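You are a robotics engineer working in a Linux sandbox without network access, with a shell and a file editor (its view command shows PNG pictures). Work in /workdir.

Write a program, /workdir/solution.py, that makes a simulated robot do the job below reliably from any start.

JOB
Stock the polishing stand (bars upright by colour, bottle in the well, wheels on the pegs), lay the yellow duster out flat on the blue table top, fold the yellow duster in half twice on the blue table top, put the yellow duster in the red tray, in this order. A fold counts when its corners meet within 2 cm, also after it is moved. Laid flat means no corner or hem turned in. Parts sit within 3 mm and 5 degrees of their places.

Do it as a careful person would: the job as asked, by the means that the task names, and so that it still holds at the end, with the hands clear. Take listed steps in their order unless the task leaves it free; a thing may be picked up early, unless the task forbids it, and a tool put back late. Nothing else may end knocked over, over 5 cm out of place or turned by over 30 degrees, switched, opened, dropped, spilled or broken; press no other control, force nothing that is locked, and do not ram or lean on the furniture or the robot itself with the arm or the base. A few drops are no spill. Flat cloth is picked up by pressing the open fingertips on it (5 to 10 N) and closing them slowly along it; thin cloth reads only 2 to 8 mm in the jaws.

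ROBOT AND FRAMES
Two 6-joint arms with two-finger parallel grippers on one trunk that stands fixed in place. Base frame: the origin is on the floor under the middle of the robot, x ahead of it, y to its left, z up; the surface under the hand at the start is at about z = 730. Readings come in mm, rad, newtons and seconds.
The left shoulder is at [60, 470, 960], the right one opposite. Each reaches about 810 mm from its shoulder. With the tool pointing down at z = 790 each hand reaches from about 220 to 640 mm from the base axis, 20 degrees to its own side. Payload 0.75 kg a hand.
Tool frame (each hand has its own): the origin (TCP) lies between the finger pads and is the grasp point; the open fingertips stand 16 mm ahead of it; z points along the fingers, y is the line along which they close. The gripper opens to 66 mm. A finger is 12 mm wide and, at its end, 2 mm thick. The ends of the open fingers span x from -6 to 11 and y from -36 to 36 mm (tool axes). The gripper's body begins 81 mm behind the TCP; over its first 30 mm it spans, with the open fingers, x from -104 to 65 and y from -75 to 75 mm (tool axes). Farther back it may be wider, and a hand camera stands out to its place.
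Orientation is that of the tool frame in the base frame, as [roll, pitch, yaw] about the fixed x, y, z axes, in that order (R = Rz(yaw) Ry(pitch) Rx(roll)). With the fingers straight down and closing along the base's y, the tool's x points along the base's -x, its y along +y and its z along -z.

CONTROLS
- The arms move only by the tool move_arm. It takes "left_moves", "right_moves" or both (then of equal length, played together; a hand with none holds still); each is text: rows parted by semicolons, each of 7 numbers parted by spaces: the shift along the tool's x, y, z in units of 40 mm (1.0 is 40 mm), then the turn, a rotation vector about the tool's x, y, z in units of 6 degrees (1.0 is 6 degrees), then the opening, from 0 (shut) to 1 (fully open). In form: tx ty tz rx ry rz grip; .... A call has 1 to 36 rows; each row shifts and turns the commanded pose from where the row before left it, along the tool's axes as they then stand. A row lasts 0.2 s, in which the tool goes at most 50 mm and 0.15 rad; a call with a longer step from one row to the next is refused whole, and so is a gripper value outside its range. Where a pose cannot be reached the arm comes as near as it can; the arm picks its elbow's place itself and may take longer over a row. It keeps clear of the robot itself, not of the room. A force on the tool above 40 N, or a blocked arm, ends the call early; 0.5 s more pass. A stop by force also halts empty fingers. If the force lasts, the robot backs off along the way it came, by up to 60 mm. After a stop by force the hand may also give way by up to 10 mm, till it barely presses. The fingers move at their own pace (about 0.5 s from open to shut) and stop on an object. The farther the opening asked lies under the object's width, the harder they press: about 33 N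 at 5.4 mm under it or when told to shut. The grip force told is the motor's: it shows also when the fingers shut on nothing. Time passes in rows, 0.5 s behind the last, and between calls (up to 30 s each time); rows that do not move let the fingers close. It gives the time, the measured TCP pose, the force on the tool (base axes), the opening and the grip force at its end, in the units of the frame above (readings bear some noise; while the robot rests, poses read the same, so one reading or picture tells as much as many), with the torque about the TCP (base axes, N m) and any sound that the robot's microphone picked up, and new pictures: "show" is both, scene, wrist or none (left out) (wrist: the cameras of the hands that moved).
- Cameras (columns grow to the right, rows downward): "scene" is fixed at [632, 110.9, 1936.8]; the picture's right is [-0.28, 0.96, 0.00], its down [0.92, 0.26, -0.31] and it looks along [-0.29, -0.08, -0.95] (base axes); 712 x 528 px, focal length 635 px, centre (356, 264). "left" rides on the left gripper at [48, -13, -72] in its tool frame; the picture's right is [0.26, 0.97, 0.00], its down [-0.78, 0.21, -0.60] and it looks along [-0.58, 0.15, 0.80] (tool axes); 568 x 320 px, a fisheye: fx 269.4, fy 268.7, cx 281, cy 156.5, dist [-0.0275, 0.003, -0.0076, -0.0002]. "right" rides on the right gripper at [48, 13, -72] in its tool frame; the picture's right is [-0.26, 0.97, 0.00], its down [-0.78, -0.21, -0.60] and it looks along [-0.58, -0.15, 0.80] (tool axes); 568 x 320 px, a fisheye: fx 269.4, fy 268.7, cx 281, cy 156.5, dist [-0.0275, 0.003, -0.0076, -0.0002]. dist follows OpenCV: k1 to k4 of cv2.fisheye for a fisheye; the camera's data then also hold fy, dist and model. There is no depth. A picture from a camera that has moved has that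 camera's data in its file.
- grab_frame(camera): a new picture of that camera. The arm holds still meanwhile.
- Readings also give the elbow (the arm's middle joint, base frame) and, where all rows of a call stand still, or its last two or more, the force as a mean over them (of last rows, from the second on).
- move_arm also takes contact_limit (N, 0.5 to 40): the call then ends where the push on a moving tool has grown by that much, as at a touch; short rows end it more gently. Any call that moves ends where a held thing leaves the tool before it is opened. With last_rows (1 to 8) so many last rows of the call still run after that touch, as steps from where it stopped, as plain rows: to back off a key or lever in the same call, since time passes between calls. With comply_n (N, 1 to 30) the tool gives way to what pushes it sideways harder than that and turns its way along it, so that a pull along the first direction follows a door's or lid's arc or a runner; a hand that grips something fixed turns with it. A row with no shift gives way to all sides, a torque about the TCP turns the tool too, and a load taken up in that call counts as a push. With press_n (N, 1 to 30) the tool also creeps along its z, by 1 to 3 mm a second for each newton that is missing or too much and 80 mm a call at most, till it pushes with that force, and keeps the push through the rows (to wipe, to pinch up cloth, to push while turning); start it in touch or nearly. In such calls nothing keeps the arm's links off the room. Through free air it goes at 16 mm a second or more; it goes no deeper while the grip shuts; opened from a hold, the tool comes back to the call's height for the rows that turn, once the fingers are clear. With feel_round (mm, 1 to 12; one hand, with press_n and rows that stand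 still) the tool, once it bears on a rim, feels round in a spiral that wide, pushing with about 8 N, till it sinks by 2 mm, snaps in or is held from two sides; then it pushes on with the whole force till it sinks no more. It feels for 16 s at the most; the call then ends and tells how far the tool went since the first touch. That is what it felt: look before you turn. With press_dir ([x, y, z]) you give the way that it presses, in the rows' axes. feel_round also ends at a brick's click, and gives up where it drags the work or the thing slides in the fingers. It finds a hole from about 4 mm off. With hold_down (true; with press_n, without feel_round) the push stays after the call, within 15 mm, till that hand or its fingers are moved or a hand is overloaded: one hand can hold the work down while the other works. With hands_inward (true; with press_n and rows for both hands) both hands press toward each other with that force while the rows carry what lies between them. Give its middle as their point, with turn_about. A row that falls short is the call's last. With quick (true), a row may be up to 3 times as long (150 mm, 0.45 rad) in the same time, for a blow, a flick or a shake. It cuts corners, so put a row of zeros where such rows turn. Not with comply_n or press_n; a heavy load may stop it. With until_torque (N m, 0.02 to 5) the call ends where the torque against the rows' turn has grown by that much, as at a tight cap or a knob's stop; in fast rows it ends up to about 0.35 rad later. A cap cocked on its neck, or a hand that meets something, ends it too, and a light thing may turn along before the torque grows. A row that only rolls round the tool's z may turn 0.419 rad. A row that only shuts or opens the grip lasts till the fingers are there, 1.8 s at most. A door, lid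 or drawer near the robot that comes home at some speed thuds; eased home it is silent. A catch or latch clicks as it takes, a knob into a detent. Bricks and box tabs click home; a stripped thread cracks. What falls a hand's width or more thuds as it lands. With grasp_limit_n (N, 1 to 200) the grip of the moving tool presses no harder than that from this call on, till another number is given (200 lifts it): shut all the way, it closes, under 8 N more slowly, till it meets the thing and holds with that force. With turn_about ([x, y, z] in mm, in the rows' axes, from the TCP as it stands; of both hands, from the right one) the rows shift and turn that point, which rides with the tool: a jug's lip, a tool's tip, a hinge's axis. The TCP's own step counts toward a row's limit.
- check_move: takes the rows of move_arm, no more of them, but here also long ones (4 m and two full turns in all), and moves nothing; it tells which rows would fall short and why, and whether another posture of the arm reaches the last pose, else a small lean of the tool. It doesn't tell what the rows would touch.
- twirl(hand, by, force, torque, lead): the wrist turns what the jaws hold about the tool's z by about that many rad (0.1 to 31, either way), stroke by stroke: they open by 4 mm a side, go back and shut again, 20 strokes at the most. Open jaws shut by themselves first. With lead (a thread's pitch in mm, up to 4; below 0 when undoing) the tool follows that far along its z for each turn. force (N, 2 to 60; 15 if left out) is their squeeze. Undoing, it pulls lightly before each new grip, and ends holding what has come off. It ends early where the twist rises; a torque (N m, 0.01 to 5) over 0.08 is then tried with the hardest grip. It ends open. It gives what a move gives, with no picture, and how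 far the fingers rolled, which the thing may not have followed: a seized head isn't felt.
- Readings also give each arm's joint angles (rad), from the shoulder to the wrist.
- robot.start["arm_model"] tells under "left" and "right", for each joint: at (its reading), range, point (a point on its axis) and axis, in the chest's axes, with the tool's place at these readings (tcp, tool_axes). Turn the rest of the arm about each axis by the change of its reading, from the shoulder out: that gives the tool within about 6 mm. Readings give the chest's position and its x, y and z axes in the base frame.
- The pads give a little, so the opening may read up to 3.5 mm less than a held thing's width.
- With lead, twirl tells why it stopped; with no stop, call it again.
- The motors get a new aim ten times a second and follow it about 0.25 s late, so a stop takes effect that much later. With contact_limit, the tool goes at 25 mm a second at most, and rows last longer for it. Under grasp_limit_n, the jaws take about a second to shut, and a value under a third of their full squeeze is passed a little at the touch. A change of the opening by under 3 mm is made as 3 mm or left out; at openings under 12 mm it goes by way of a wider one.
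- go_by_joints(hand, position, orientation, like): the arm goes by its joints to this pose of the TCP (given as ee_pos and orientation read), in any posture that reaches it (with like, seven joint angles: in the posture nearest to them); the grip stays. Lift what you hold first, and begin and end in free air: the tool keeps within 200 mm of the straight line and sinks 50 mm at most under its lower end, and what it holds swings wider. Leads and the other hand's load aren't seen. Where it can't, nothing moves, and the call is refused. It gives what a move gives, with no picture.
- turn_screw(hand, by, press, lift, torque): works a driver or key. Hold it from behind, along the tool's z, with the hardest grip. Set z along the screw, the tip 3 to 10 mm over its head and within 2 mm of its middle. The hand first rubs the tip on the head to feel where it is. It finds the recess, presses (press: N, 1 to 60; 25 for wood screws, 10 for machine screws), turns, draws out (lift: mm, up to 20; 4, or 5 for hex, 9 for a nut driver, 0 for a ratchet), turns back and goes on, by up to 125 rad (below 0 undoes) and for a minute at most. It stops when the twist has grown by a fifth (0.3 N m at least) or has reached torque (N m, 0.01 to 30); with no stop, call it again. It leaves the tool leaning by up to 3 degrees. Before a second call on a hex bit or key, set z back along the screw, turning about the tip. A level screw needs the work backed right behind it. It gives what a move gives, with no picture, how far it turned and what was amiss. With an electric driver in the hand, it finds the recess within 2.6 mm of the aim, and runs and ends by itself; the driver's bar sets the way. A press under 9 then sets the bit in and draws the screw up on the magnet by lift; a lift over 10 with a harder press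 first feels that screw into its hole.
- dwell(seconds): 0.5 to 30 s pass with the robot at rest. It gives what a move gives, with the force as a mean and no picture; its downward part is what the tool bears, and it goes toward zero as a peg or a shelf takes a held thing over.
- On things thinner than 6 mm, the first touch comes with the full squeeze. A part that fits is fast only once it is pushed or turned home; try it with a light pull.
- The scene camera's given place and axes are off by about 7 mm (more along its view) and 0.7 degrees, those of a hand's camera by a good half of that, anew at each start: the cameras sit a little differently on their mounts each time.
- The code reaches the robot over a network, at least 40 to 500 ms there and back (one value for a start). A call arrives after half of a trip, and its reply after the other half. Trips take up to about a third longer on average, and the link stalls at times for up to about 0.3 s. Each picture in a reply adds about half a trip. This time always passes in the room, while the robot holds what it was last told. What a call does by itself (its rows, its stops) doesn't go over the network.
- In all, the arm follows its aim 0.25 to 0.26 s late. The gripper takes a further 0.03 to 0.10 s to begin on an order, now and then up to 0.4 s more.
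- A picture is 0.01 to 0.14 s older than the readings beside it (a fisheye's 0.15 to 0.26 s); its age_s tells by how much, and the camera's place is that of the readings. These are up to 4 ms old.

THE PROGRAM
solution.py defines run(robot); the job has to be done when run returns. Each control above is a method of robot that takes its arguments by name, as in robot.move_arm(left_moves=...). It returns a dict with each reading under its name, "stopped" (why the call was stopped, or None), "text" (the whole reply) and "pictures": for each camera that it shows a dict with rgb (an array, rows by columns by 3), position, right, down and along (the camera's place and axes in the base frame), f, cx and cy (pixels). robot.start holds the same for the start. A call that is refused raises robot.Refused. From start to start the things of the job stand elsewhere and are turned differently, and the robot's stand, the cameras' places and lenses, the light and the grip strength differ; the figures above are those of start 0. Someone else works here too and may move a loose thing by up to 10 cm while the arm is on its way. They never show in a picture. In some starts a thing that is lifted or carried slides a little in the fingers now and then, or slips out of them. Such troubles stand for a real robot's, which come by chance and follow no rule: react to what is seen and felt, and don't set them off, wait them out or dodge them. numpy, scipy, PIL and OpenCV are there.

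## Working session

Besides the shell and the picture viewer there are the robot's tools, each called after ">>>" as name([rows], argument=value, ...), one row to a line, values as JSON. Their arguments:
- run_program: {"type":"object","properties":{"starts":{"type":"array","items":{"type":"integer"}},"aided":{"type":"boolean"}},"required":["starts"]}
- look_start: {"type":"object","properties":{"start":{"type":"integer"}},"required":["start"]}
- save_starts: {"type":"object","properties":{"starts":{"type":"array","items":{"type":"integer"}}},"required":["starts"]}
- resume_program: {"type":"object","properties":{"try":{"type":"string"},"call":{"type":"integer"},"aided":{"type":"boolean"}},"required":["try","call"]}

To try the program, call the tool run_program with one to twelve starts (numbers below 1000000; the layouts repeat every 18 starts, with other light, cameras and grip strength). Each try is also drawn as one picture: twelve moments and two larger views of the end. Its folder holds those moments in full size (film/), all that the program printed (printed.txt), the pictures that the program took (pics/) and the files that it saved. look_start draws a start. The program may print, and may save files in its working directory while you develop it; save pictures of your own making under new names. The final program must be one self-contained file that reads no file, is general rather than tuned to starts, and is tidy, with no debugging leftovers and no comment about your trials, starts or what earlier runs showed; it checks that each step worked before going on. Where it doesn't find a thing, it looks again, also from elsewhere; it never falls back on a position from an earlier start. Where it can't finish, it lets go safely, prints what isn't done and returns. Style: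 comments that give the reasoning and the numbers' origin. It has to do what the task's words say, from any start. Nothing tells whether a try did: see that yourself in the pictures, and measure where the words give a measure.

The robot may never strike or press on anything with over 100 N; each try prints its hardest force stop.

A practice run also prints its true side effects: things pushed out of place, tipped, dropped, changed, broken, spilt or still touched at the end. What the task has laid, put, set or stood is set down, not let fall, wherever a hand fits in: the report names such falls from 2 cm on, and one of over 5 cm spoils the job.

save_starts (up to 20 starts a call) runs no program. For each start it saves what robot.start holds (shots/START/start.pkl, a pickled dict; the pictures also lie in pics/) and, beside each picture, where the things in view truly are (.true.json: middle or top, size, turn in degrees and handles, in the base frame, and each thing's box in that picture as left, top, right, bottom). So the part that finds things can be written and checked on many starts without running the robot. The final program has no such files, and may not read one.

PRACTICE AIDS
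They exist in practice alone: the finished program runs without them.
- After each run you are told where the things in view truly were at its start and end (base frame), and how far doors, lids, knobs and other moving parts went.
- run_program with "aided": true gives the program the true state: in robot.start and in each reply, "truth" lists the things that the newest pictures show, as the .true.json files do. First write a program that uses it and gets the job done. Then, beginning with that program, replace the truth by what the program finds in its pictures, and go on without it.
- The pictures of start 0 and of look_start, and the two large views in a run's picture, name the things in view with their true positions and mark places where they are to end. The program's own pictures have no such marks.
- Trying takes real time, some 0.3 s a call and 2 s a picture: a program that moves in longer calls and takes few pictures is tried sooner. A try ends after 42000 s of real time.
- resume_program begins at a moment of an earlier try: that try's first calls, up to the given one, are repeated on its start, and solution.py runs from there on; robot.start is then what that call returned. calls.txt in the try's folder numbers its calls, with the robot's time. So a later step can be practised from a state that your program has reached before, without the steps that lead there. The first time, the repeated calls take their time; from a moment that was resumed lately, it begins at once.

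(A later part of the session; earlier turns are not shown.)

```bash
cd /workdir && python3 dev/seq.py 166; for s in 163 169 170 172 176; do echo == $s; grep -h "LAYERS\|LOST\|passed its limit\|grip \|overhang\|ONE\|] = " runs/166_start$s/out.txt | cut -c1-190; done; grep -h "STOCKED" runs/166_*/out.txt
```

```text
162 29T37T47W70W95I96L!98I98L90
163 29T48W74W98I98L99I99S101 FLAT
164 31T45T53W54L96I98L97I98O60
165 29T61R61W97I98F71R66I66W99
166 29T35F!36I37T51W90I91L99
168 24T40T63T35T41T61W89
169 30T39W59F52I52W99S101 FLAT34
170 30T53W77F76W100 FLAT
172 26T44W74L99I100S101 FLAT32
174 27T38T45W97S102 FLAT34T39W29
176 28T69L98I98L97I97O55I54W99 FLAT
179 29T52T39T47R46W87F!87
== 163
[300 680s 1575w] = _ordered [[65, 143, 21], [59, -143, 1], [67, -143, 2], [68, 134, 23]] top 35 GAP [(8, 8), (9, 9)] [148. 286.] short 4 fill 0.999 1 True
[300 680s 1575w] LAYERS _ordered 8,1,1 3,278,22 -1,286,20 top 35
[300 680s 1575w] overhang 27.13 skew 0.37
[303 689s 1587w] grip 2.50 depth 20.36 last -8
[308 704s 1629w] = fold_second [[57, -77, 13], [61, -55, 1], [68, -55, 2], [62, -74, 13]] top 15 GAP [27 25] [148. 155.] short 10 fill 0.996 2 True
[308 704s 1629w] LAYERS fold_second 7,1,1 2,-19,12 -3,-22,12 top 15
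[322 734s 1724w] = into_tray [[61, -71, 22], [64, -65, 5], [69, -67, 7], [63, -69, 22]] top 27 GAP [18  9] [147. 147.] short 10 fill 0.994 -1 True
[322 734s 1724w] LAYERS into_tray 5,-2,2 -1,-4,17 -3,-6,17 top 27
== 169
[317 654s 1479w] = _ordered [[72, -145, 1], [65, 141, 12], [69, 139, 16], [72, -144, 7]] top 30 GAP [(6, 4), (6, 1)] [149. 295.] short 5 fill 1.000 1 True
[317 654s 1479w] LAYERS _ordered 0,1,6 -8,284,15 -12,285,11 top 30
[317 654s 1480w] overhang 27.88 skew 1.64
[320 663s 1494w] grip 8.80 depth 20.29 last 6
[325 678s 1541w] = fold_second [[72, -105, 1], [98, 85, 10], [67, -107, 10], [73, -104, 6]] top 32 GAP [10  7] [148. 220.] short 20 fill 0.883 0 False
[325 678s 1541w] LAYERS fold_second 1,1,5 -5,-2,9 25,190,9 top 32
== 170
[296 635s 1401w] = _ordered [[68, 142, 23], [67, -144, 5], [69, -146, 4], [38, 126, 12]] top 41 GAP [(3, 3), (35, 34)] [148. 293.] short 5 fill 0.997 3 True
[296 635s 1401w] LAYERS _ordered -2,2,1 -15,288,19 -44,271,8 top 41
[296 635s 1401w] overhang 31.98 skew 1.10
[299 643s 1416w] grip 4.20 depth 25.50 last 26
[304 657s 1471w] = fold_second [[66, -83, 8], [70, -59, 6], [70, -62, 1], [55, -64, 27]] top 27 GAP [30 24] [148. 152.] short 6 fill 0.999 2 True
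[304 657s 1471w] LAYERS fold_second 0,3,5 -3,-21,7 -15,-3,26 top 27
[318 681s 1547w] = into_tray [[63, -79, 25], [70, -68, 9], [71, -69, 7], [58, -59, 28]] top 28 GAP [27 21] [147. 148.] short 8 fill 1.000 4 True
[318 681s 1547w] LAYERS into_tray -1,1,2 -7,-11,18 -14,9,21 top 28
== 172
[289 661s 1431w] = _ordered [[71, -137, 7], [68, -139, 5], [69, 142, 9], [64, 143, 31]] top 32 GAP [(4, 4), (23, 5)] [149. 287.] short 5 fill 0.999 1 True
[289 661s 1431w] LAYERS _ordered 3,2,2 -8,282,26 -3,281,4 top 32
[289 661s 1432w] overhang 30.87 skew 1.98
[292 670s 1448w] grip 2.20 depth 24.08 last 8
[297 685s 1503w] = fold_second [[56, -87, 3], [53, -88, 1], [111, 67, 2], [45, -56, 17]] top 30 GAP [37 33] [180. 179.] short 130 fill 0.833 1 False
[297 685s 1503w] LAYERS fold_second 3,1,2 -8,32,16 55,156,1 top 30
== 176
[313 732s 1614w] = _ordered [[77, -139, 9], [64, 133, 6], [80, 127, 33], [58, -150, 7]] top 41 GAP [(32, 17), (23, 22)] [148. 300.] short 14 fill 0.993 2 True
[313 732s 1614w] LAYERS _ordered -19,-12,-2 -5,266,24 -21,271,-3 top 41
[313 732s 1614w] overhang 24.29 skew 6.52
[316 741s 1624w] grip 10.20 depth 16.88 last 24
[321 757s 1660w] = fold_second [[81, -59, 5], [55, -67, 26], [67, -72, 8], [60, -73, 3]] top 34 GAP [34 26] [152. 150.] short 18 fill 0.968 1 False
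[321 757s 1660w] LAYERS fold_second -20,-14,-2 -13,-13,3 -25,-8,21 top 34
[336 785s 1755w] = into_tray [[84, -67, 8], [59, -69, 29], [68, -77, 11], [61, -81, 7]] top 29 GAP [33 26] [156. 151.] short 16 fill 0.983 -2 None
[336 785s 1755w] LAYERS into_tray -23,-13,-1 -16,-10,3 -25,-1,21 top 29
[213 382s 568w] STOCKED []
[185 328s 517w] STOCKED []
[186 350s 544w] STOCKED []
[224 413s 590w] STOCKED []
[215 390s 586w] STOCKED []
[251 545s 728w] STOCKED ['the stand lacks: bar']
[210 345s 532w] STOCKED []
[215 386s 572w] STOCKED []
[182 342s 514w] STOCKED []
[184 366s 546w] STOCKED []
[194 351s 527w] STOCKED []
[260 458s 651w] STOCKED []
```

```bash
cd /workdir && grep -n "STOCKED" -B200 runs/166_start168/out.txt | cut -c1-170 | tail -60; cat src/50_stock.py | sed -n 215,365p
```

```text
65-[141 311s 458w] pick: seen grey 0.85 [-0.1  0.1  0. ] -0.00
66-[144 316s 463w] pick: shut 48.80 50.00 [-0.1 -0.6 -1.9]
67-[147 321s 472w] held 0.62 (array([-1.2, -0.4,  1.5]), array([-0.1, -0.2, -0. ]))
68-[147 321s 472w] stand shift 171 185 [-0.5  0.4 -0.1] [ 0.2  0.  -0.1]
69-[152 327s 479w] entry [0.7 0.5 1.4]
70-[154 340s 497w] STOP stopped in row 3 (right hand): it sank and bears again, or is held fro
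71-[154 340s 497w] TEXT the right tool went since the first touch: [-2.4, -2.8, -30.0]
72-[154 340s 497w] felt [ 0.6 -1.4 -2. ]
73-[154 340s 497w] down [ 0.6 -1.4 -2. ]
74-[158 345s 503w] tracked grey 0.73 1.00 [-0.3 -1.1  0. ]
75-[160 351s 509w] AIM right [-17.5  18.4   0. ]
76-[166 360s 526w] PLAN grey [261.6  26.  739. ] right lean 12.00 width 50.00 direct True
77-[169 376s 538w] pick: seen grey 0.96 [2.4 1.8 0. ] 0.00
78-[171 379s 541w] tracked grey 1.00 0.95 [ 0.1 -0.2  0. ]
79-[171 379s 541w] pick: seen grey 1.00 [ 0.1 -0.2  0. ] -0.00
80-[174 384s 546w] pick: shut 47.50 50.00 [-1.2 -0.1 -1.6]
81-[177 390s 554w] held 0.76 (array([-1.1, -0.4,  2.6]), array([-0. , -0.5, -0. ]))
82-[177 390s 554w] stand shift 115 119 [ 0.   0.8 -0. ] [-0.1 -0.   0.1]
83-[181 395s 562w] entry [1.5 0.9 3.2]
84-[183 404s 576w] STOP stopped in row 3 (right hand): it sank and bears again, or is held fro
85-[183 404s 576w] TEXT the right tool went since the first touch: [-0.7, -1.0, -27.5]
86-[183 404s 576w] felt [ 0.5 -0.6 -1. ]
87-[183 404s 576w] down [ 0.5 -0.6 -1. ]
88-[187 409s 581w] tracked grey 0.73 1.00 [ 0.1 -0.1  0. ]
89-[189 415s 586w] AIM right [-15.   14.7   0.4]
90-[195 424s 601w] PLAN grey [ 282.1 -279.7  739. ] right lean 0.00 width 50.00 direct True
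91-[198 436s 610w] pick: seen grey 0.95 [-0.7  2.   0. ] -0.00
92-[200 439s 613w] tracked grey 0.87 0.98 [1.2 0.2 0. ]
93-[200 439s 613w] pick: seen grey 0.87 [1.2 0.2 0. ] -0.00
94-[203 445s 618w] pick: shut 48.80 50.00 [-0.9 -0.7 -0.3]
95-[206 449s 626w] held 0.66 (array([ 0.9, -0.3,  0.4]), array([ 0.1,  0.1, -0. ]))
96-[206 449s 626w] stand shift 95 98 [ 1.2 -0.3 -1. ] [ 0.  -0.   0.1]
97-[211 456s 633w] entry [-0.5  0.2  2. ]
98-[213 461s 641w] down [ 1.2  0.4 -1.6]
99-[217 466s 646w] tracked grey 0.65 1.00 [0.1 0.3 0. ]
100-[226 485s 668w] tracked brown 0.03 0.00 [-0.3  0.9  0. ]
101-[226 485s 668w] tracked green 0.52 0.88 [-0.9 -0.3  0. ]
102-[226 485s 668w] tracked red 0.59 0.57 [-4.9  4.   0. ]
103-[226 485s 668w] tracked grey 0.72 1.00 [-0.6 -1.6  0. ]
104-[226 485s 668w] tracked grey 0.72 1.00 [-0.5 -0.1  0. ]
105-[226 485s 668w] tracked grey 0.70 1.00 [-0.4  1.3  0. ]
106-[228 489s 672w] tracked brown 0.57 0.69 [0.9 2.2 0. ]
107-[228 489s 672w] STAND MISSING []
108-[237 510s 694w] tracked brown 0.00 0.00 [0. 0. 0.]
109-[237 510s 694w] tracked green 0.62 0.89 [-0.6  0.1  0. ]
110-[237 510s 694w] tracked red 0.59 0.72 [ 2.4 -0.4  0. ]
111-[237 510s 694w] tracked grey 0.66 1.00 [-0.6 -1.5  0. ]
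112-[237 510s 694w] tracked grey 0.69 1.00 [-0.5  0.2  0. ]
113-[237 510s 694w] tracked grey 0.71 1.00 [-0.1  1.8  0. ]
114-[239 514s 698w] tracked brown 0.56 0.67 [0.2 1.9 0. ]
115-[239 514s 698w] STAND MISSING []
116-[248 535s 720w] tracked brown 0.00 0.00 [0. 0. 0.]
117-[248 535s 720w] tracked green 0.50 0.88 [-0.5 -0.1  0. ]
118-[248 535s 720w] tracked red 0.73 0.74 [ 5.1 -2.3  0. ]
119-[248 535s 720w] tracked grey 0.69 1.00 [-0.7 -1.2  0. ]
120-[248 535s 720w] tracked grey 0.73 1.00 [-0.4 -0.   0. ]
121-[248 535s 720w] tracked grey 0.67 1.00 [-0.   1.3  0. ]
122-[250 539s 724w] tracked brown 0.62 0.68 [0.5 1.4 0. ]
123-[250 539s 724w] STAND MISSING []
124:[251 545s 728w] STOCKED ['the stand lacks: bar']
        for start in starts:
            pose, share = sharpened(view, part.kind, slid(start), spread(3, 2), (7, 4, 2, 2))
            # Edges of the background can fit a pose as well, so a larger change has to fit better.
            sits = hand.inv() * pose
            share -= min(0.15, norm(sits.p - held.p) / 80 + norm(rotvec(sits.R @ held.R.T)) / 2)
            if share > score and all(outline.match(pose(shape)) > 0.7 for outline in outlines):
                best, score = sits, share
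            if score > 0.7:
                break
        note("held", score, best and (best.p - held.p, rotvec(best.R @ held.R.T) / DEG))
        return best

    def stand_shift(self, view, hidden):
        """What carries the stand from its calibrated place to where this picture has it."""
        for body in [hidden] + [part.points for part in self.seated + self.loose]:
            view.cover(body, 4)
        guess = self.seen_from(view, "stand")
        x, hits, sought = fit_edges(view, STAND_EDGES, lambda x: guess.moved(x[:3], x[3:]),
                                    [2.0] * 3 + [0.3 * DEG] * 3, (6, 4, 2, 2))
        note("stand shift", hits, sought, x[:3], x[3:] / DEG)
        if hits < max(25, 0.5 * sought):
            return Pose()
        return view.pose * guess.moved(x[:3], x[3:]).inv() * self.stand.inv()

    def lower(self, arm, tool, rim):
        """Take the held part down to where the tool is at `tool`. True if it gets there."""
        def over():
            return arm.pose.p[2] - tool.p[2]

        def aside():
            return norm((arm.pose.p - tool.p)[:2])

        # Each call starts from the measured pose, so short steps take out the joints' lag. They all
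        # go down: after a step up the shoulder would stick while the wrist swings the part outward.
        self.go(arm, tool.raised(rim + 15), speed=10)
        while over() > rim + 4.5 and arm.width > 10:
            before = over()
            if self.play({arm: [tool.raised(before - 4.0)]}) or (over() > before - 0.3 and arm.force[2] > 20):
                return False
        note("entry", arm.pose.p - tool.raised(rim).p)
        if aside() > 5 or arm.width < 10:
            return False
        self.press(arm, 4, over())
        if over() > rim - 6 > 0 and aside() < 4 and arm.width > 10:
            self.hold_still({arm: 0}, 3, press_n=5, press_dir=list(arm.aim_R.T @ -UP), feel_round=4)
            note("felt", arm.pose.p - tool.p)
        if 2.5 < over() < max(rim - 6, 10) and arm.width > 10:
            self.press(arm, 10, over())
        note("down", arm.pose.p - tool.p)
        return over() < max(5.0, 0.3 * rim) and aside() < 6 and arm.width > 10

    def refuge(self, arm, part, held):
        """A place to set the held part down: upright in a free spot, else back where it came from."""
        columns = self.obstacles()
        for spot, yaw in itertools.product(self.free_spots(part), np.radians(range(0, 360, 30))):
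            pose = resting(part.kind, *spot, yaw)
            merit = self.merit(arm, pose * held.inv(), FULL_OPEN, TABLE_Z, columns)
            if merit and merit[1] > 5 and arm.room(pose * held.inv()) > 0.05:
                return Seat(part.colour, pose)
        return Seat(part.colour, part.pose)

    def put(self, arm, part, grip, tool, seat):
        """Carry the part just gripped to a seat and leave it there. False if it has to be found anew."""
        held, aim = grip.tool.inv(), tool * grip.tool.inv()
        shape = SHAPES[part.kind]
        held = Pose(arm.pose.inv()(part.pose.p) * (1, 0, 1), held.R)
        self.loose = [other for other in self.loose if other is not part]
        # Straight up, unless something stands so close that the part is better drawn out along the fingers.
        here, columns = arm.pose, self.obstacles()
        gaps = [columns.clearance(pose(held(shape))) for pose in (here.raised(30), here.backed(30))]
        self.go(arm, here.raised(FLIGHT) if gaps[0] > min(8.0, gaps[1]) else here.backed(FLIGHT), speed=20)
        for tries_left in range(5, -1, -1):
            # A part that has turned in the jaws may have put its seat out of reach.
            if tries_left == 1 or arm.room(aim * held.inv()) < -0.04:
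                seat = self.refuge(arm, part, held)
                aim = seat.pose
            # From back along the fingers the camera has both the part and the stand in view.
            tool = aim * held.inv()
            if arm.width > 10:
                self.fly(arm, tool.backed((seat.rim + 32) / -tool.R[2, 2]), held(shape))
            if arm.width < 10:
                note("dropped")
                self.hold_still({arm: FULL_OPEN})
                self.park(arm)
                return False
            view = self.look(arm)
            held = self.held_pose(view, part, held) or held
            shift = self.stand_shift(view, arm.pose(held(shape))) if seat.rim else Pose()
            tool = shift * aim * held.inv()
            if tries_left and arm.room(aim * held.inv()) < -0.04:
                continue
            self.go(arm, Pose(at(tool.p, arm.pose.p[2] - TABLE_Z), tool.R), speed=15)
            if self.lower(arm, tool, seat.rim) or not tries_left:
                break
            self.go(arm, tool.raised(seat.rim + 32), speed=10)
        self.hold_still({arm: min(FULL_OPEN, grip.width + (8 if seat.rim else 16))}, 2)
        self.go(arm, hovering(tool, aim(shape)[:, 2].max() - TABLE_Z + 20), speed=10)
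        self.go(arm, hovering(tool, FLIGHT + 10), opening=FULL_OPEN)
        placed = Part(part.colour, aim)
        if seat.rim and tracked(self.look(arm), Part(part.colour, shift * aim)):
            self.seated.append(placed)
            return True
        if not seat.rim:
            self.loose.append(placed)
        return False

    def fill(self, seat):
        """Bring a part to its seat. False if none can be got at, or none stays there."""
        trouble = False
        for _ in range(8):
            plans = [(part, self.plan(part, seat)) for part in self.search(seat.colour, trouble)]
            plans = [(part, plan) for part, plan in plans if plan]
            if not plans and trouble:
                break
            trouble = True
            if not plans:
                continue
            part, (arm, grip, pick, put, goal) = max(plans, key=lambda pair: pair[1][4] is seat)
            note("PLAN", part.colour, part.pose.p, arm.name, "lean", np.arccos(-pick.R[2, 2]) / DEG, "width", grip.width, "direct", goal is seat)
            part = self.pick(arm, part, grip, pick)
            if part and self.put(arm, part, grip, put, goal):
                return True
        return False

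    def empty_seats(self):
        return [seat for seat in self.seats() if all(norm(part.pose.p - seat.pose.p) > 10 for part in self.seated)]

    def check_stand(self):
        """Forget the seated parts that no close picture shows at their places."""
        missing = self.seated
        for yaw, lean in ((0, 0), (50, 10), (-45, 0), (25, 30), (80, 25), (10, -20)):
            pose = self.viewpoint(self.right, self.stand.p, yaw * DEG, lean * DEG, 170)
            if missing and pose:
                self.fly(self.right, pose, opening=FULL_OPEN)
                view = self.look(self.right)
                missing = [part for part in missing if not tracked(view, part)]
        note("STAND MISSING", [part.colour for part in missing])
        self.seated = [part for part in self.seated if part not in missing]

    def stock(self):
        """Fill the empty seats, and make sure that all parts sit in the end."""
        for _ in range(3):
            # A fallen part may be hemmed in by others, so its seat is tried again whenever another is filled.
            for _ in self.seats():
                if not any(self.fill(seat) for seat in self.empty_seats()):
                    break
            self.check_stand()
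            self.park()
            if not self.empty_seats():
                return
        raise Failed("the stand lacks: " + ", ".join(KINDS[seat.colour] for seat in self.empty_seats()))
```

```bash
cd /workdir/dev && cat sq.py; cat t106.py; ls ../runs/166_start169/*.pkl | tail -5; ls ../runs/166_start169/film; sed -n 1,64p ../runs/166_start168/out.txt | cut -c1-150 | grep -v "tracked\|stand shift"
```

```text
"""sq.py cols res run_startN[:from:to] ... : spreading states with the pinches that followed"""
from sv import *
ims=[];labels=[]; res=float(sys.argv[2]); num=lambda s:[float(x) for x in re.findall(r'-?\d+\.?\d*',s)]
for a in sys.argv[3:]:
    a=a.split(':'); d='/workdir/runs/'+a[0]; blocks=re.split(r'(?=\[\d+ \S+ \S+\] SPREAD\?)',open(d+'/out.txt').read())[1:]
    for b in blocks[int(a[1]) if len(a)>1 else 1:int(a[2]) if len(a)>2 else 99]:
        b=b.split('] FLAT')[0]; n=int(b[1:].split()[0]); v=load(d+'/v%03d.pkl'%n); im=topview(v,res,marks=False).astype(float); im=np.ascontiguousarray((im*235/np.percentile(im,99)).clip(0,255).astype(np.uint8)); ty=v.d['given']['table'][1]
        U=lambda q:(int((q[1]-ty+210)/res),int((q[0]-190)/res))
        for t in v.truth:
            if t['name']=='yellow duster':
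                for k,c in enumerate(t['own_corners']): u=U(v.lift(v.project(np.array(c)),2)); cv2.circle(im,u,2,(255,0,255),-1); cv2.putText(im,'%d:%d'%(k,c[2]-730),(u[0]+3,u[1]-3),0,.3,(200,0,200),1)
        for l in b.split('\n'):
            if '] pressed' in l: cv2.circle(im,U(num(l.split('pressed')[1])),4,(255,0,0) if 'left' in l else (0,130,0),1)
        m=re.search(r'DOING (\S+)',b); ims.append(im); labels.append(a[0].split('start')[1]+' %d '%n+(m.group(1)[-1] if m else '')+'!'*('LOST' in b))
show(ims,int(sys.argv[1]),1,labels)
"""strips after F1, left end"""
from off import *
import re
ims=[];labels=[]
for d in sorted(glob.glob('/workdir/runs/%s_*'%sys.argv[1])):
    for l in open(d+'/out.txt'):
        if re.search('= (fold_first|_ordered)',l):
            v=load(d+'/v%03d.pkl'%int(l[1:].split()[0])); tx,ty=v.d['given']['table'][:2]; res=.7; x0=max(322,tx-143)-25
            xs=np.arange(x0,x0+200,res); ys=np.arange(ty+90,ty+250,res); P=np.stack([*np.meshgrid(xs,ys,indexing='ij'),np.full((len(xs),len(ys)),757.)],-1); px=v.project(P).astype(np.float32)
            im=cv2.remap(v.rgb.astype(np.float32),px[...,0],px[...,1],cv2.INTER_CUBIC); im=np.ascontiguousarray((im*240/np.percentile(im,99.5)).clip(0,255).astype(np.uint8))
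            for t in v.truth:
                if t['name']=='yellow duster':
                    for k,c in enumerate(t['own_corners']):
                        q=v.lift(v.project(np.array(c)),27); u=(int((q[1]-ys[0])/res),int((q[0]-xs[0])/res)); cv2.circle(im,u,2,(255,0,255),-1)
                        if c[1]>ty+100: cv2.putText(im,'y%d z%d'%(c[1]-ty-190,c[2]-730),(5,250+12*(k%2)),0,.4,(0,0,0),1)
            ims.append(im); labels.append(d.split('start')[1]); break
show(ims,7,1,labels)
../runs/166_start169/v299.pkl
../runs/166_start169/v317.pkl
../runs/166_start169/v325.pkl
../runs/166_start169/v326.pkl
../runs/166_start169/v327.pkl
00_0s.png
01_44s.png
02_86s.png
03_125s.png
04_168s.png
05_231s.png
06_317s.png
07_460s.png
08_504s.png
09_584s.png
10_678s.png
11_678s.png
[2 4s 12w] scene stand 454 467 [ 480.2 -175.4  730. ] [442.2 134.  730. ]
[4 12s 21w] stand seen right 318 331
[6 17s 29w] stand seen right 406 415
[8 22s 36w] stand seen right 377 388
[10 29s 46w] stand seen right 432 452
[13 39s 59w] fingers seen right 58 70 [ 1.6 -0.9 -0.6]
[15 48s 83w] stand seen left 380 419
[17 53s 95w] stand seen left 433 456
[19 59s 106w] stand seen left 310 438
[21 64s 114w] stand seen left 345 467
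[26 81s 144w] fingers seen left 43 70 [-8.7 -0.5  5.8]
[29 81s 184w] PLAN brown [ 278.7 -118.1  766. ] right lean 8.00 width 34.00 direct True
[31 96s 192w] pick: seen brown 0.93 [1.1 2.9 0. ] 1.66
[33 99s 194w] pick: seen brown 0.68 [-0.2  0.   0. ] 1.65
[36 105s 198w] pick: shut 33.70 34.00 [0.1 0.7 0.6]
[39 110s 207w] held 0.79 (array([-0.7, -0.4,  5.1]), array([ 0.1, -0.9, -0.1]))
[43 115s 213w] entry [ 0.4 -0.1  3.3]
[44 118s 217w] down [ 1.1  0.2 -1.4]
[49 123s 226w] PLAN green [ 392.1 -220.5  766. ] right lean 0.00 width 22.00 direct True
[51 127s 230w] pick: seen green 0.95 [0.5 0.9 0. ] 2.82
[53 130s 234w] pick: seen green 0.62 [-0.5 -0.   0. ] 0.16
[56 136s 238w] pick: shut 21.40 22.00 [-0.8  0.1 -0.9]
[59 142s 248w] held 0.75 (array([-1.6, -0.1,  1.2]), array([0.1, 0.1, 0.1]))
[63 147s 255w] entry [-0.8  0.   2.7]
[65 156s 267w] STOP stopped in row 3 (right hand): it sank and bears again, or is held fro
[65 156s 267w] TEXT the right tool went since the first touch: [-1.6, -1.4, -16.7]
[65 156s 267w] felt [-0.1  0.3 -1.1]
[65 156s 267w] down [-0.1  0.3 -1.1]
[70 160s 277w] PLAN blue [330.   52.7 766. ] left lean 0.00 width 22.00 direct False
[71 168s 282w] AIM right [-16.3  24.4  -1.8]
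[73 172s 288w] pick: seen blue 0.97 [ 0.1 -0.6  0. ] -0.49
[75 175s 291w] pick: seen blue 0.60 [ 0.3 -0.5  0. ] 0.09
[78 180s 296w] pick: shut 21.40 22.00 [-0.7  0.8 -1.9]
[81 185s 305w] held 0.90 (array([-1. , -0.6,  1.4]), array([-0.9, -0.6,  0.2]))
[86 191s 313w] entry [-0.6 -0.1  2.8]
[87 193s 316w] down [ 0.9 -2.2 -1.2]
[93 201s 327w] PLAN blue [302.4 167.1 766. ] right lean 31.00 width 22.00 direct True
[96 212s 339w] pick: seen blue 0.94 [ 1.3 -0.8  0. ] -2.10
[98 215s 342w] pick: seen blue 0.51 [0.3 0.7 0. ] 1.49
[101 220s 347w] pick: shut 21.40 22.00 [0.1 0.4 0.3]
[102 222s 350w] STOP stopped in row 6 (right hand): the held thing left the tool; the comma
[102 222s 350w] dropped
[104 230s 356w] AIM right [-30.9  12.1  -2.8]
[108 237s 370w] PLAN red [ 352.9 -306.1  770. ] right lean 0.00 width 32.00 direct True
[111 250s 380w] pick: seen red 0.84 [-1.1  2.1  0. ] -0.00
[113 252s 383w] pick: seen red 0.71 [0.5 0.1 0. ] -0.00
[116 259s 388w] pick: shut 30.00 32.00 [ 0.6 -2.7 -0.3]
[119 263s 395w] held 0.79 (array([-0.7, -0.4, -1.3]), array([ 0.2, -0.1, -0. ]))
[123 269s 402w] entry [-0.  -0.2  2.9]
[124 271s 406w] down [0.8 0.5 2. ]
[136 292s 441w] PLAN grey [ 264.3 -198.8  739. ] right lean 0.00 width 50.00 direct True
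[139 308s 454w] pick: seen grey 0.95 [-0.3  2.4  0. ] -0.00
```

```bash
cd /workdir/dev && python3 t106.py 166 && cp ../v/a.png ../v/b.png && python3 - <<'E'
from off import *
ims=[];labels=[]
for d,n in (('163',308),('169',325),('170',304),('172',297),('176',321)):
    v=load('/workdir/runs/166_start%s/v%03d.pkl'%(d,n)); tx,ty=v.d['given']['table'][:2]; res=1.; x0=max(322,tx-143)-35
    xs=np.arange(x0,x0+240,res); ys=np.arange(ty-100,ty+200,res); P=np.stack([*np.meshgrid(xs,ys,indexing='ij'),np.full((len(xs),len(ys)),740.)],-1); px=v.project(P).astype(np.float32)
    im=cv2.remap(v.rgb.astype(np.float32),px[...,0],px[...,1],cv2.INTER_CUBIC); ims.append(np.ascontiguousarray((im*240/np.percentile(im,99.5)).clip(0,255).astype(np.uint8))); labels.append(d)
show(ims,5,1,labels)
a=cv2.imread('/workdir/v/b.png'); b=cv2.imread('/workdir/v/a.png'); w=min(a.shape[1],b.shape[1]); cv2.imwrite('/workdir/v/a.png',np.vstack([a[:,:w],b[:,:w]]))
E
```

```text
(no output)
```

View /workdir/v/a.png

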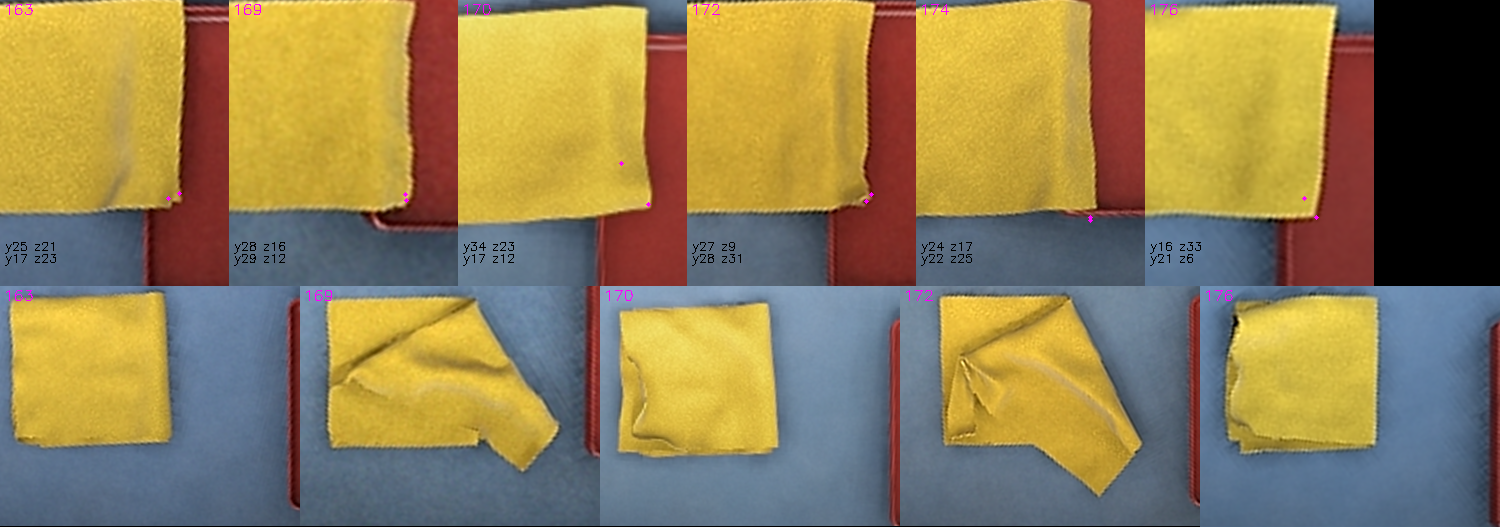

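```bash
cd /workdir/dev && cat > t109.py <<'E'
import re,glob,ast,numpy as np
rows=[]
for d in sorted(glob.glob('/workdir/runs/16[2-9]_*')+glob.glob('/workdir/runs/17[0-9]_*')):
    try: L=open(d+'/out.txt').read().split('\n')
    except: continue
    for i,l in enumerate(L):
        if '] overhang' in l:
            f1=[x for x in L[:i] if re.search('= (fold_first|_ordered)',x)]
            g=[x for x in L[i:i+6] if '] grip' in x]; f2=[x for x in L[i:i+16] if '= fold_second' in x]
            if not f1 or not f2: continue
            c=np.array(ast.literal_eval(re.search(r'(\[\[.*?\]\])',f1[-1]).group(1))); c=c[c[:,1]>0]
            c2=np.array(ast.literal_eval(re.search(r'(\[\[.*?\]\])',f2[0]).group(1))); gap=max(np.linalg.norm(a-b) for a in c2 for b in c2)
            rows.append((float(l.split('overhang')[1].split()[0]),d.split('/')[-1],c.tolist(),re.search(r'top (\d+)',f1[-1]).group(1),g[0].split('] ')[1] if g else '',round(gap)))
for r in sorted(rows): print(*r)
E
python3 t109.py
```

```text
12.52 163_start120 [[74, 136, 32], [69, 98, 28]] 44 grip 2.30 depth 7.70 last -12 40
14.97 165_start158 [[67, 130, 41], [73, 116, 38]] 41 grip 2.30 depth 7.29 last 22 44
17.4 163_start120 [[70, 142, 28], [78, 121, 32]] 42 grip 2.50 depth 11.57 last -10 22
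17.58 163_start112 [[41, 124, 41], [67, 133, 42]] 48 grip 2.40 depth 11.06 last 10 16
17.77 163_start120 [[76, 144, 38], [68, 130, 29]] 46 grip 2.40 depth 10.99 last -8 27
20.56 165_start144 [[68, 128, 42], [70, 128, 44]] 45 grip 1.50 depth 13.76 last -2 87
20.87 163_start112 [[59, 137, 34], [52, 132, 33]] 44 grip 1.70 depth 13.67 last 12 151
20.97 164_start134 [[45, 121, 43], [74, 134, 48]] 53 grip 2.30 depth 14.63 last 24 22
21.5 165_start161 [[73, 121, 31], [68, 137, 18]] 35 grip 1.60 depth 14.01 last 30 203
22.19 163_start113 [[65, 107, 45], [61, 130, 33]] 45 grip 2.40 depth 13.71 last -10 25
22.45 163_start123 [[67, 142, 34], [71, 139, 33]] 42 grip 2.30 depth 15.98 last -8 13
22.83 163_start113 [[64, 109, 45], [60, 118, 43]] 45 grip 1.80 depth 15.21 last -8 131
23.23 165_start157 [[78, 137, 37], [73, 141, 26]] 40 grip 2.40 depth 17.27 last 16 17
23.25 163_start110 [[56, 129, 18], [73, 137, 32]] 43 grip 2.30 depth 16.05 last 16 31
23.57 164_start129 [[206, 62, 1]] 45 grip 2.20 depth 17.63 last 38 262
23.61 163_start118 [[55, 136, 11], [70, 143, 41]] 42 grip 2.40 depth 17.39 last 6 49
23.76 164_start138 [[83, 136, 39], [77, 131, 35]] 43 grip 2.50 depth 16.50 last -6 13
23.85 164_start126 [[76, 140, 35], [69, 133, 30]] 41 grip 2.30 depth 16.46 last -2 18
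23.86 165_start146 [[64, 144, 29], [70, 133, 40]] 44 grip 2.50 depth 17.44 last 16 49
24.23 163_start121 [[74, 138, 25], [67, 140, 18]] 41 grip 2.40 depth 17.67 last 16 15
24.25 165_start151 [[68, 137, 35], [67, 132, 28]] 40 grip 2.30 depth 16.82 last 4 18
24.29 164_start128 [[73, 131, 16], [8, 127, 25]] 42 grip 7.60 depth 15.93 last 16 27
24.29 166_start176 [[64, 133, 6], [80, 127, 33]] 41 grip 10.20 depth 16.88 last 24 34
24.46 163_start113 [[59, 138, 36], [74, 129, 38]] 43 grip 2.40 depth 16.99 last -6 15
24.86 163_start108 [[75, 141, 29], [74, 139, 25]] 40 grip 2.30 depth 18.10 last 0 20
24.89 163_start109 [[64, 139, 33], [69, 134, 36]] 43 grip 2.30 depth 18.39 last -6 13
25.16 163_start112 [[71, 141, 27], [22, 131, 22]] 38 grip 2.40 depth 18.34 last 14 49
25.27 163_start115 [[76, 136, 44], [66, 136, 28]] 44 grip 2.30 depth 18.92 last 6 17
25.79 163_start109 [[61, 130, 21], [72, 138, 28]] 42 grip 2.30 depth 18.72 last -4 24
25.85 164_start132 [[64, 137, 25], [54, 138, 23]] 42 grip 2.20 depth 17.90 last 18 12
26.09 163_start115 [[64, 135, 33], [70, 142, 30]] 44 grip 2.50 depth 19.36 last 8 25
26.2 163_start109 [[65, 133, 27], [72, 140, 31]] 41 grip 2.30 depth 20.76 last -4 24
26.35 163_start123 [[56, 144, 12], [65, 135, 33]] 41 grip 2.50 depth 20.08 last -6 44
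26.55 163_start123 [[77, 142, 26], [65, 136, 26]] 43 grip 2.30 depth 20.52 last -6 18
26.8 163_start115 [[76, 143, 26], [66, 139, 17]] 40 grip 11.30 depth 18.74 last 8 29
26.97 163_start112 [[75, 138, 31], [41, 127, 22]] 34 grip 9.50 depth 18.69 last 14 39
27.13 166_start163 [[65, 143, 21], [68, 134, 23]] 35 grip 2.50 depth 20.36 last -8 27
27.88 166_start169 [[65, 141, 12], [69, 139, 16]] 30 grip 8.80 depth 20.29 last 6 194
28.75 163_start116 [[70, 132, 26], [75, 141, 25]] 36 grip 2.30 depth 23.08 last 28 18
30.49 166_start174 [[81, 137, 17], [84, 135, 25]] 30 grip 2.00 depth 23.22 last -6 186
30.87 166_start172 [[69, 142, 9], [64, 143, 31]] 32 grip 2.20 depth 24.08 last 8 165
31.98 166_start170 [[68, 142, 23], [38, 126, 12]] 41 grip 4.20 depth 25.50 last 26 30
```

```bash
cd /workdir/dev && python3 sq.py 7 1.9 166_start162:3 166_start164:3 166_start165:2 166_start176:1 166_start163:2:7 && python3 -c "
import cv2; print(cv2.imread('/workdir/v/a.png').shape)"
```

```text
(1135, 1701, 3)
```

View /workdir/v/a.png

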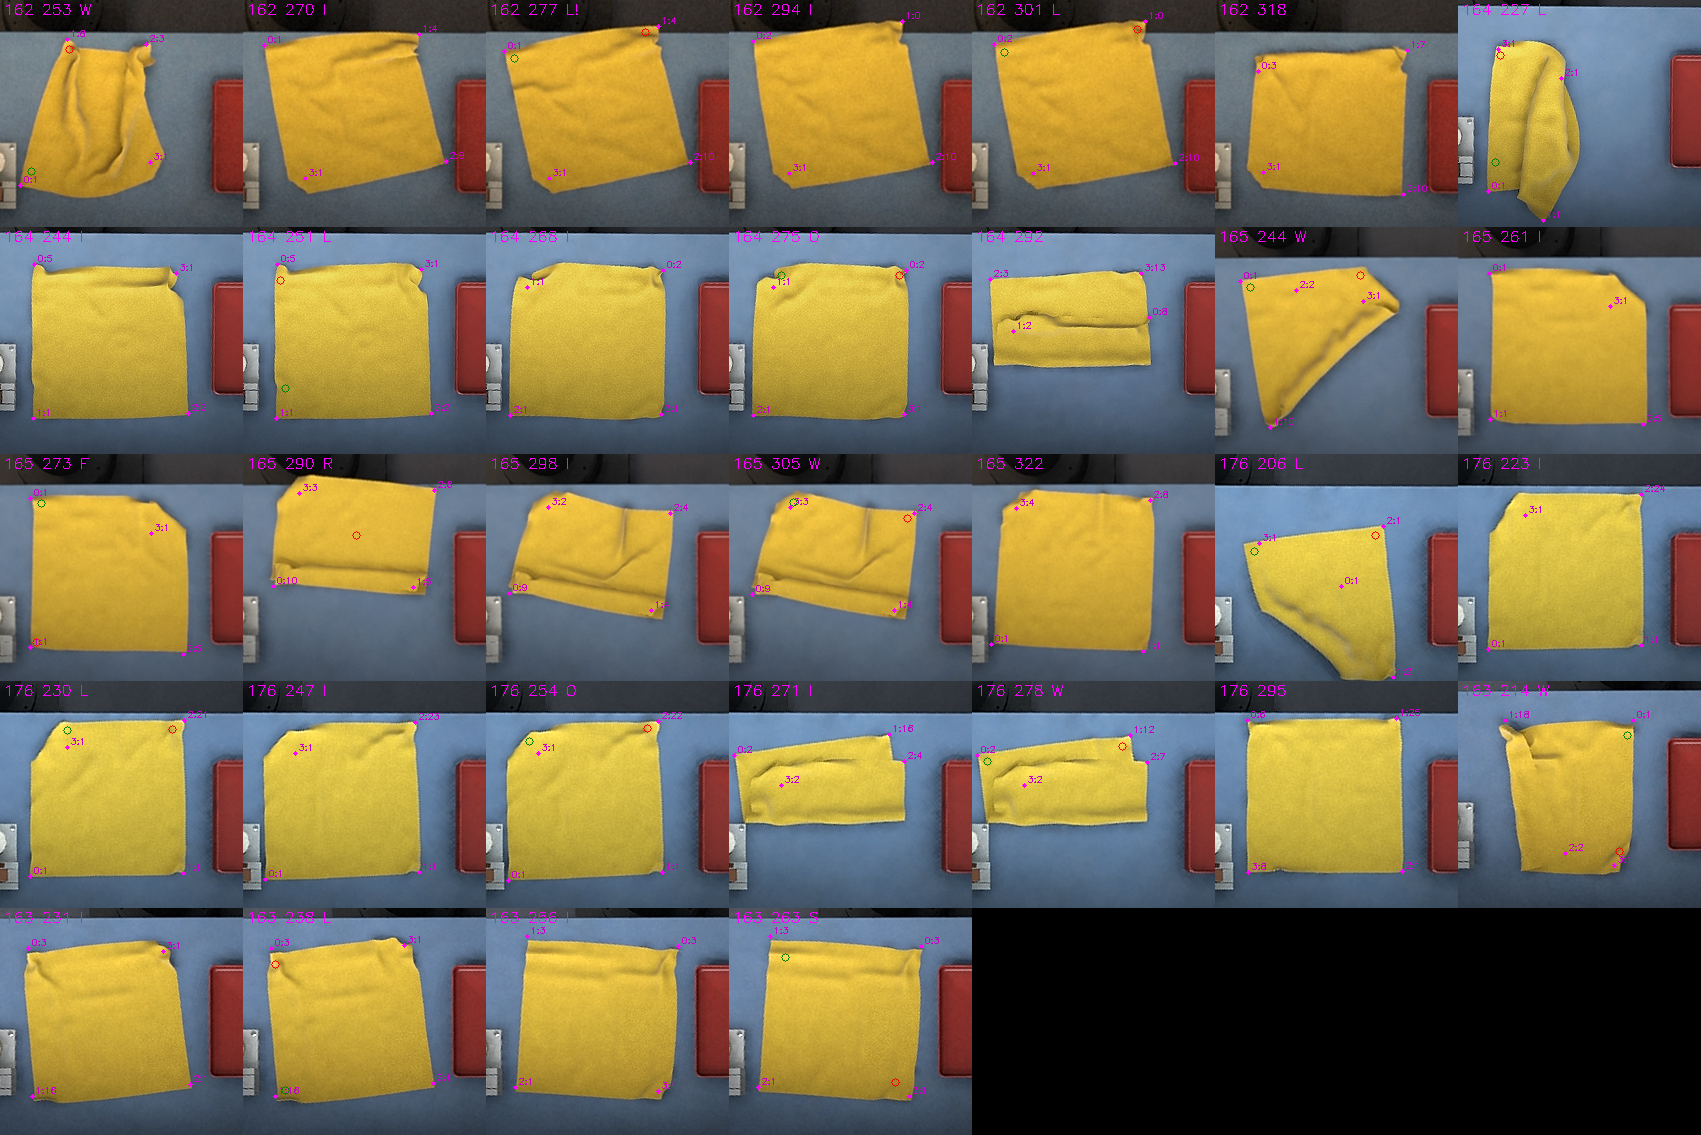

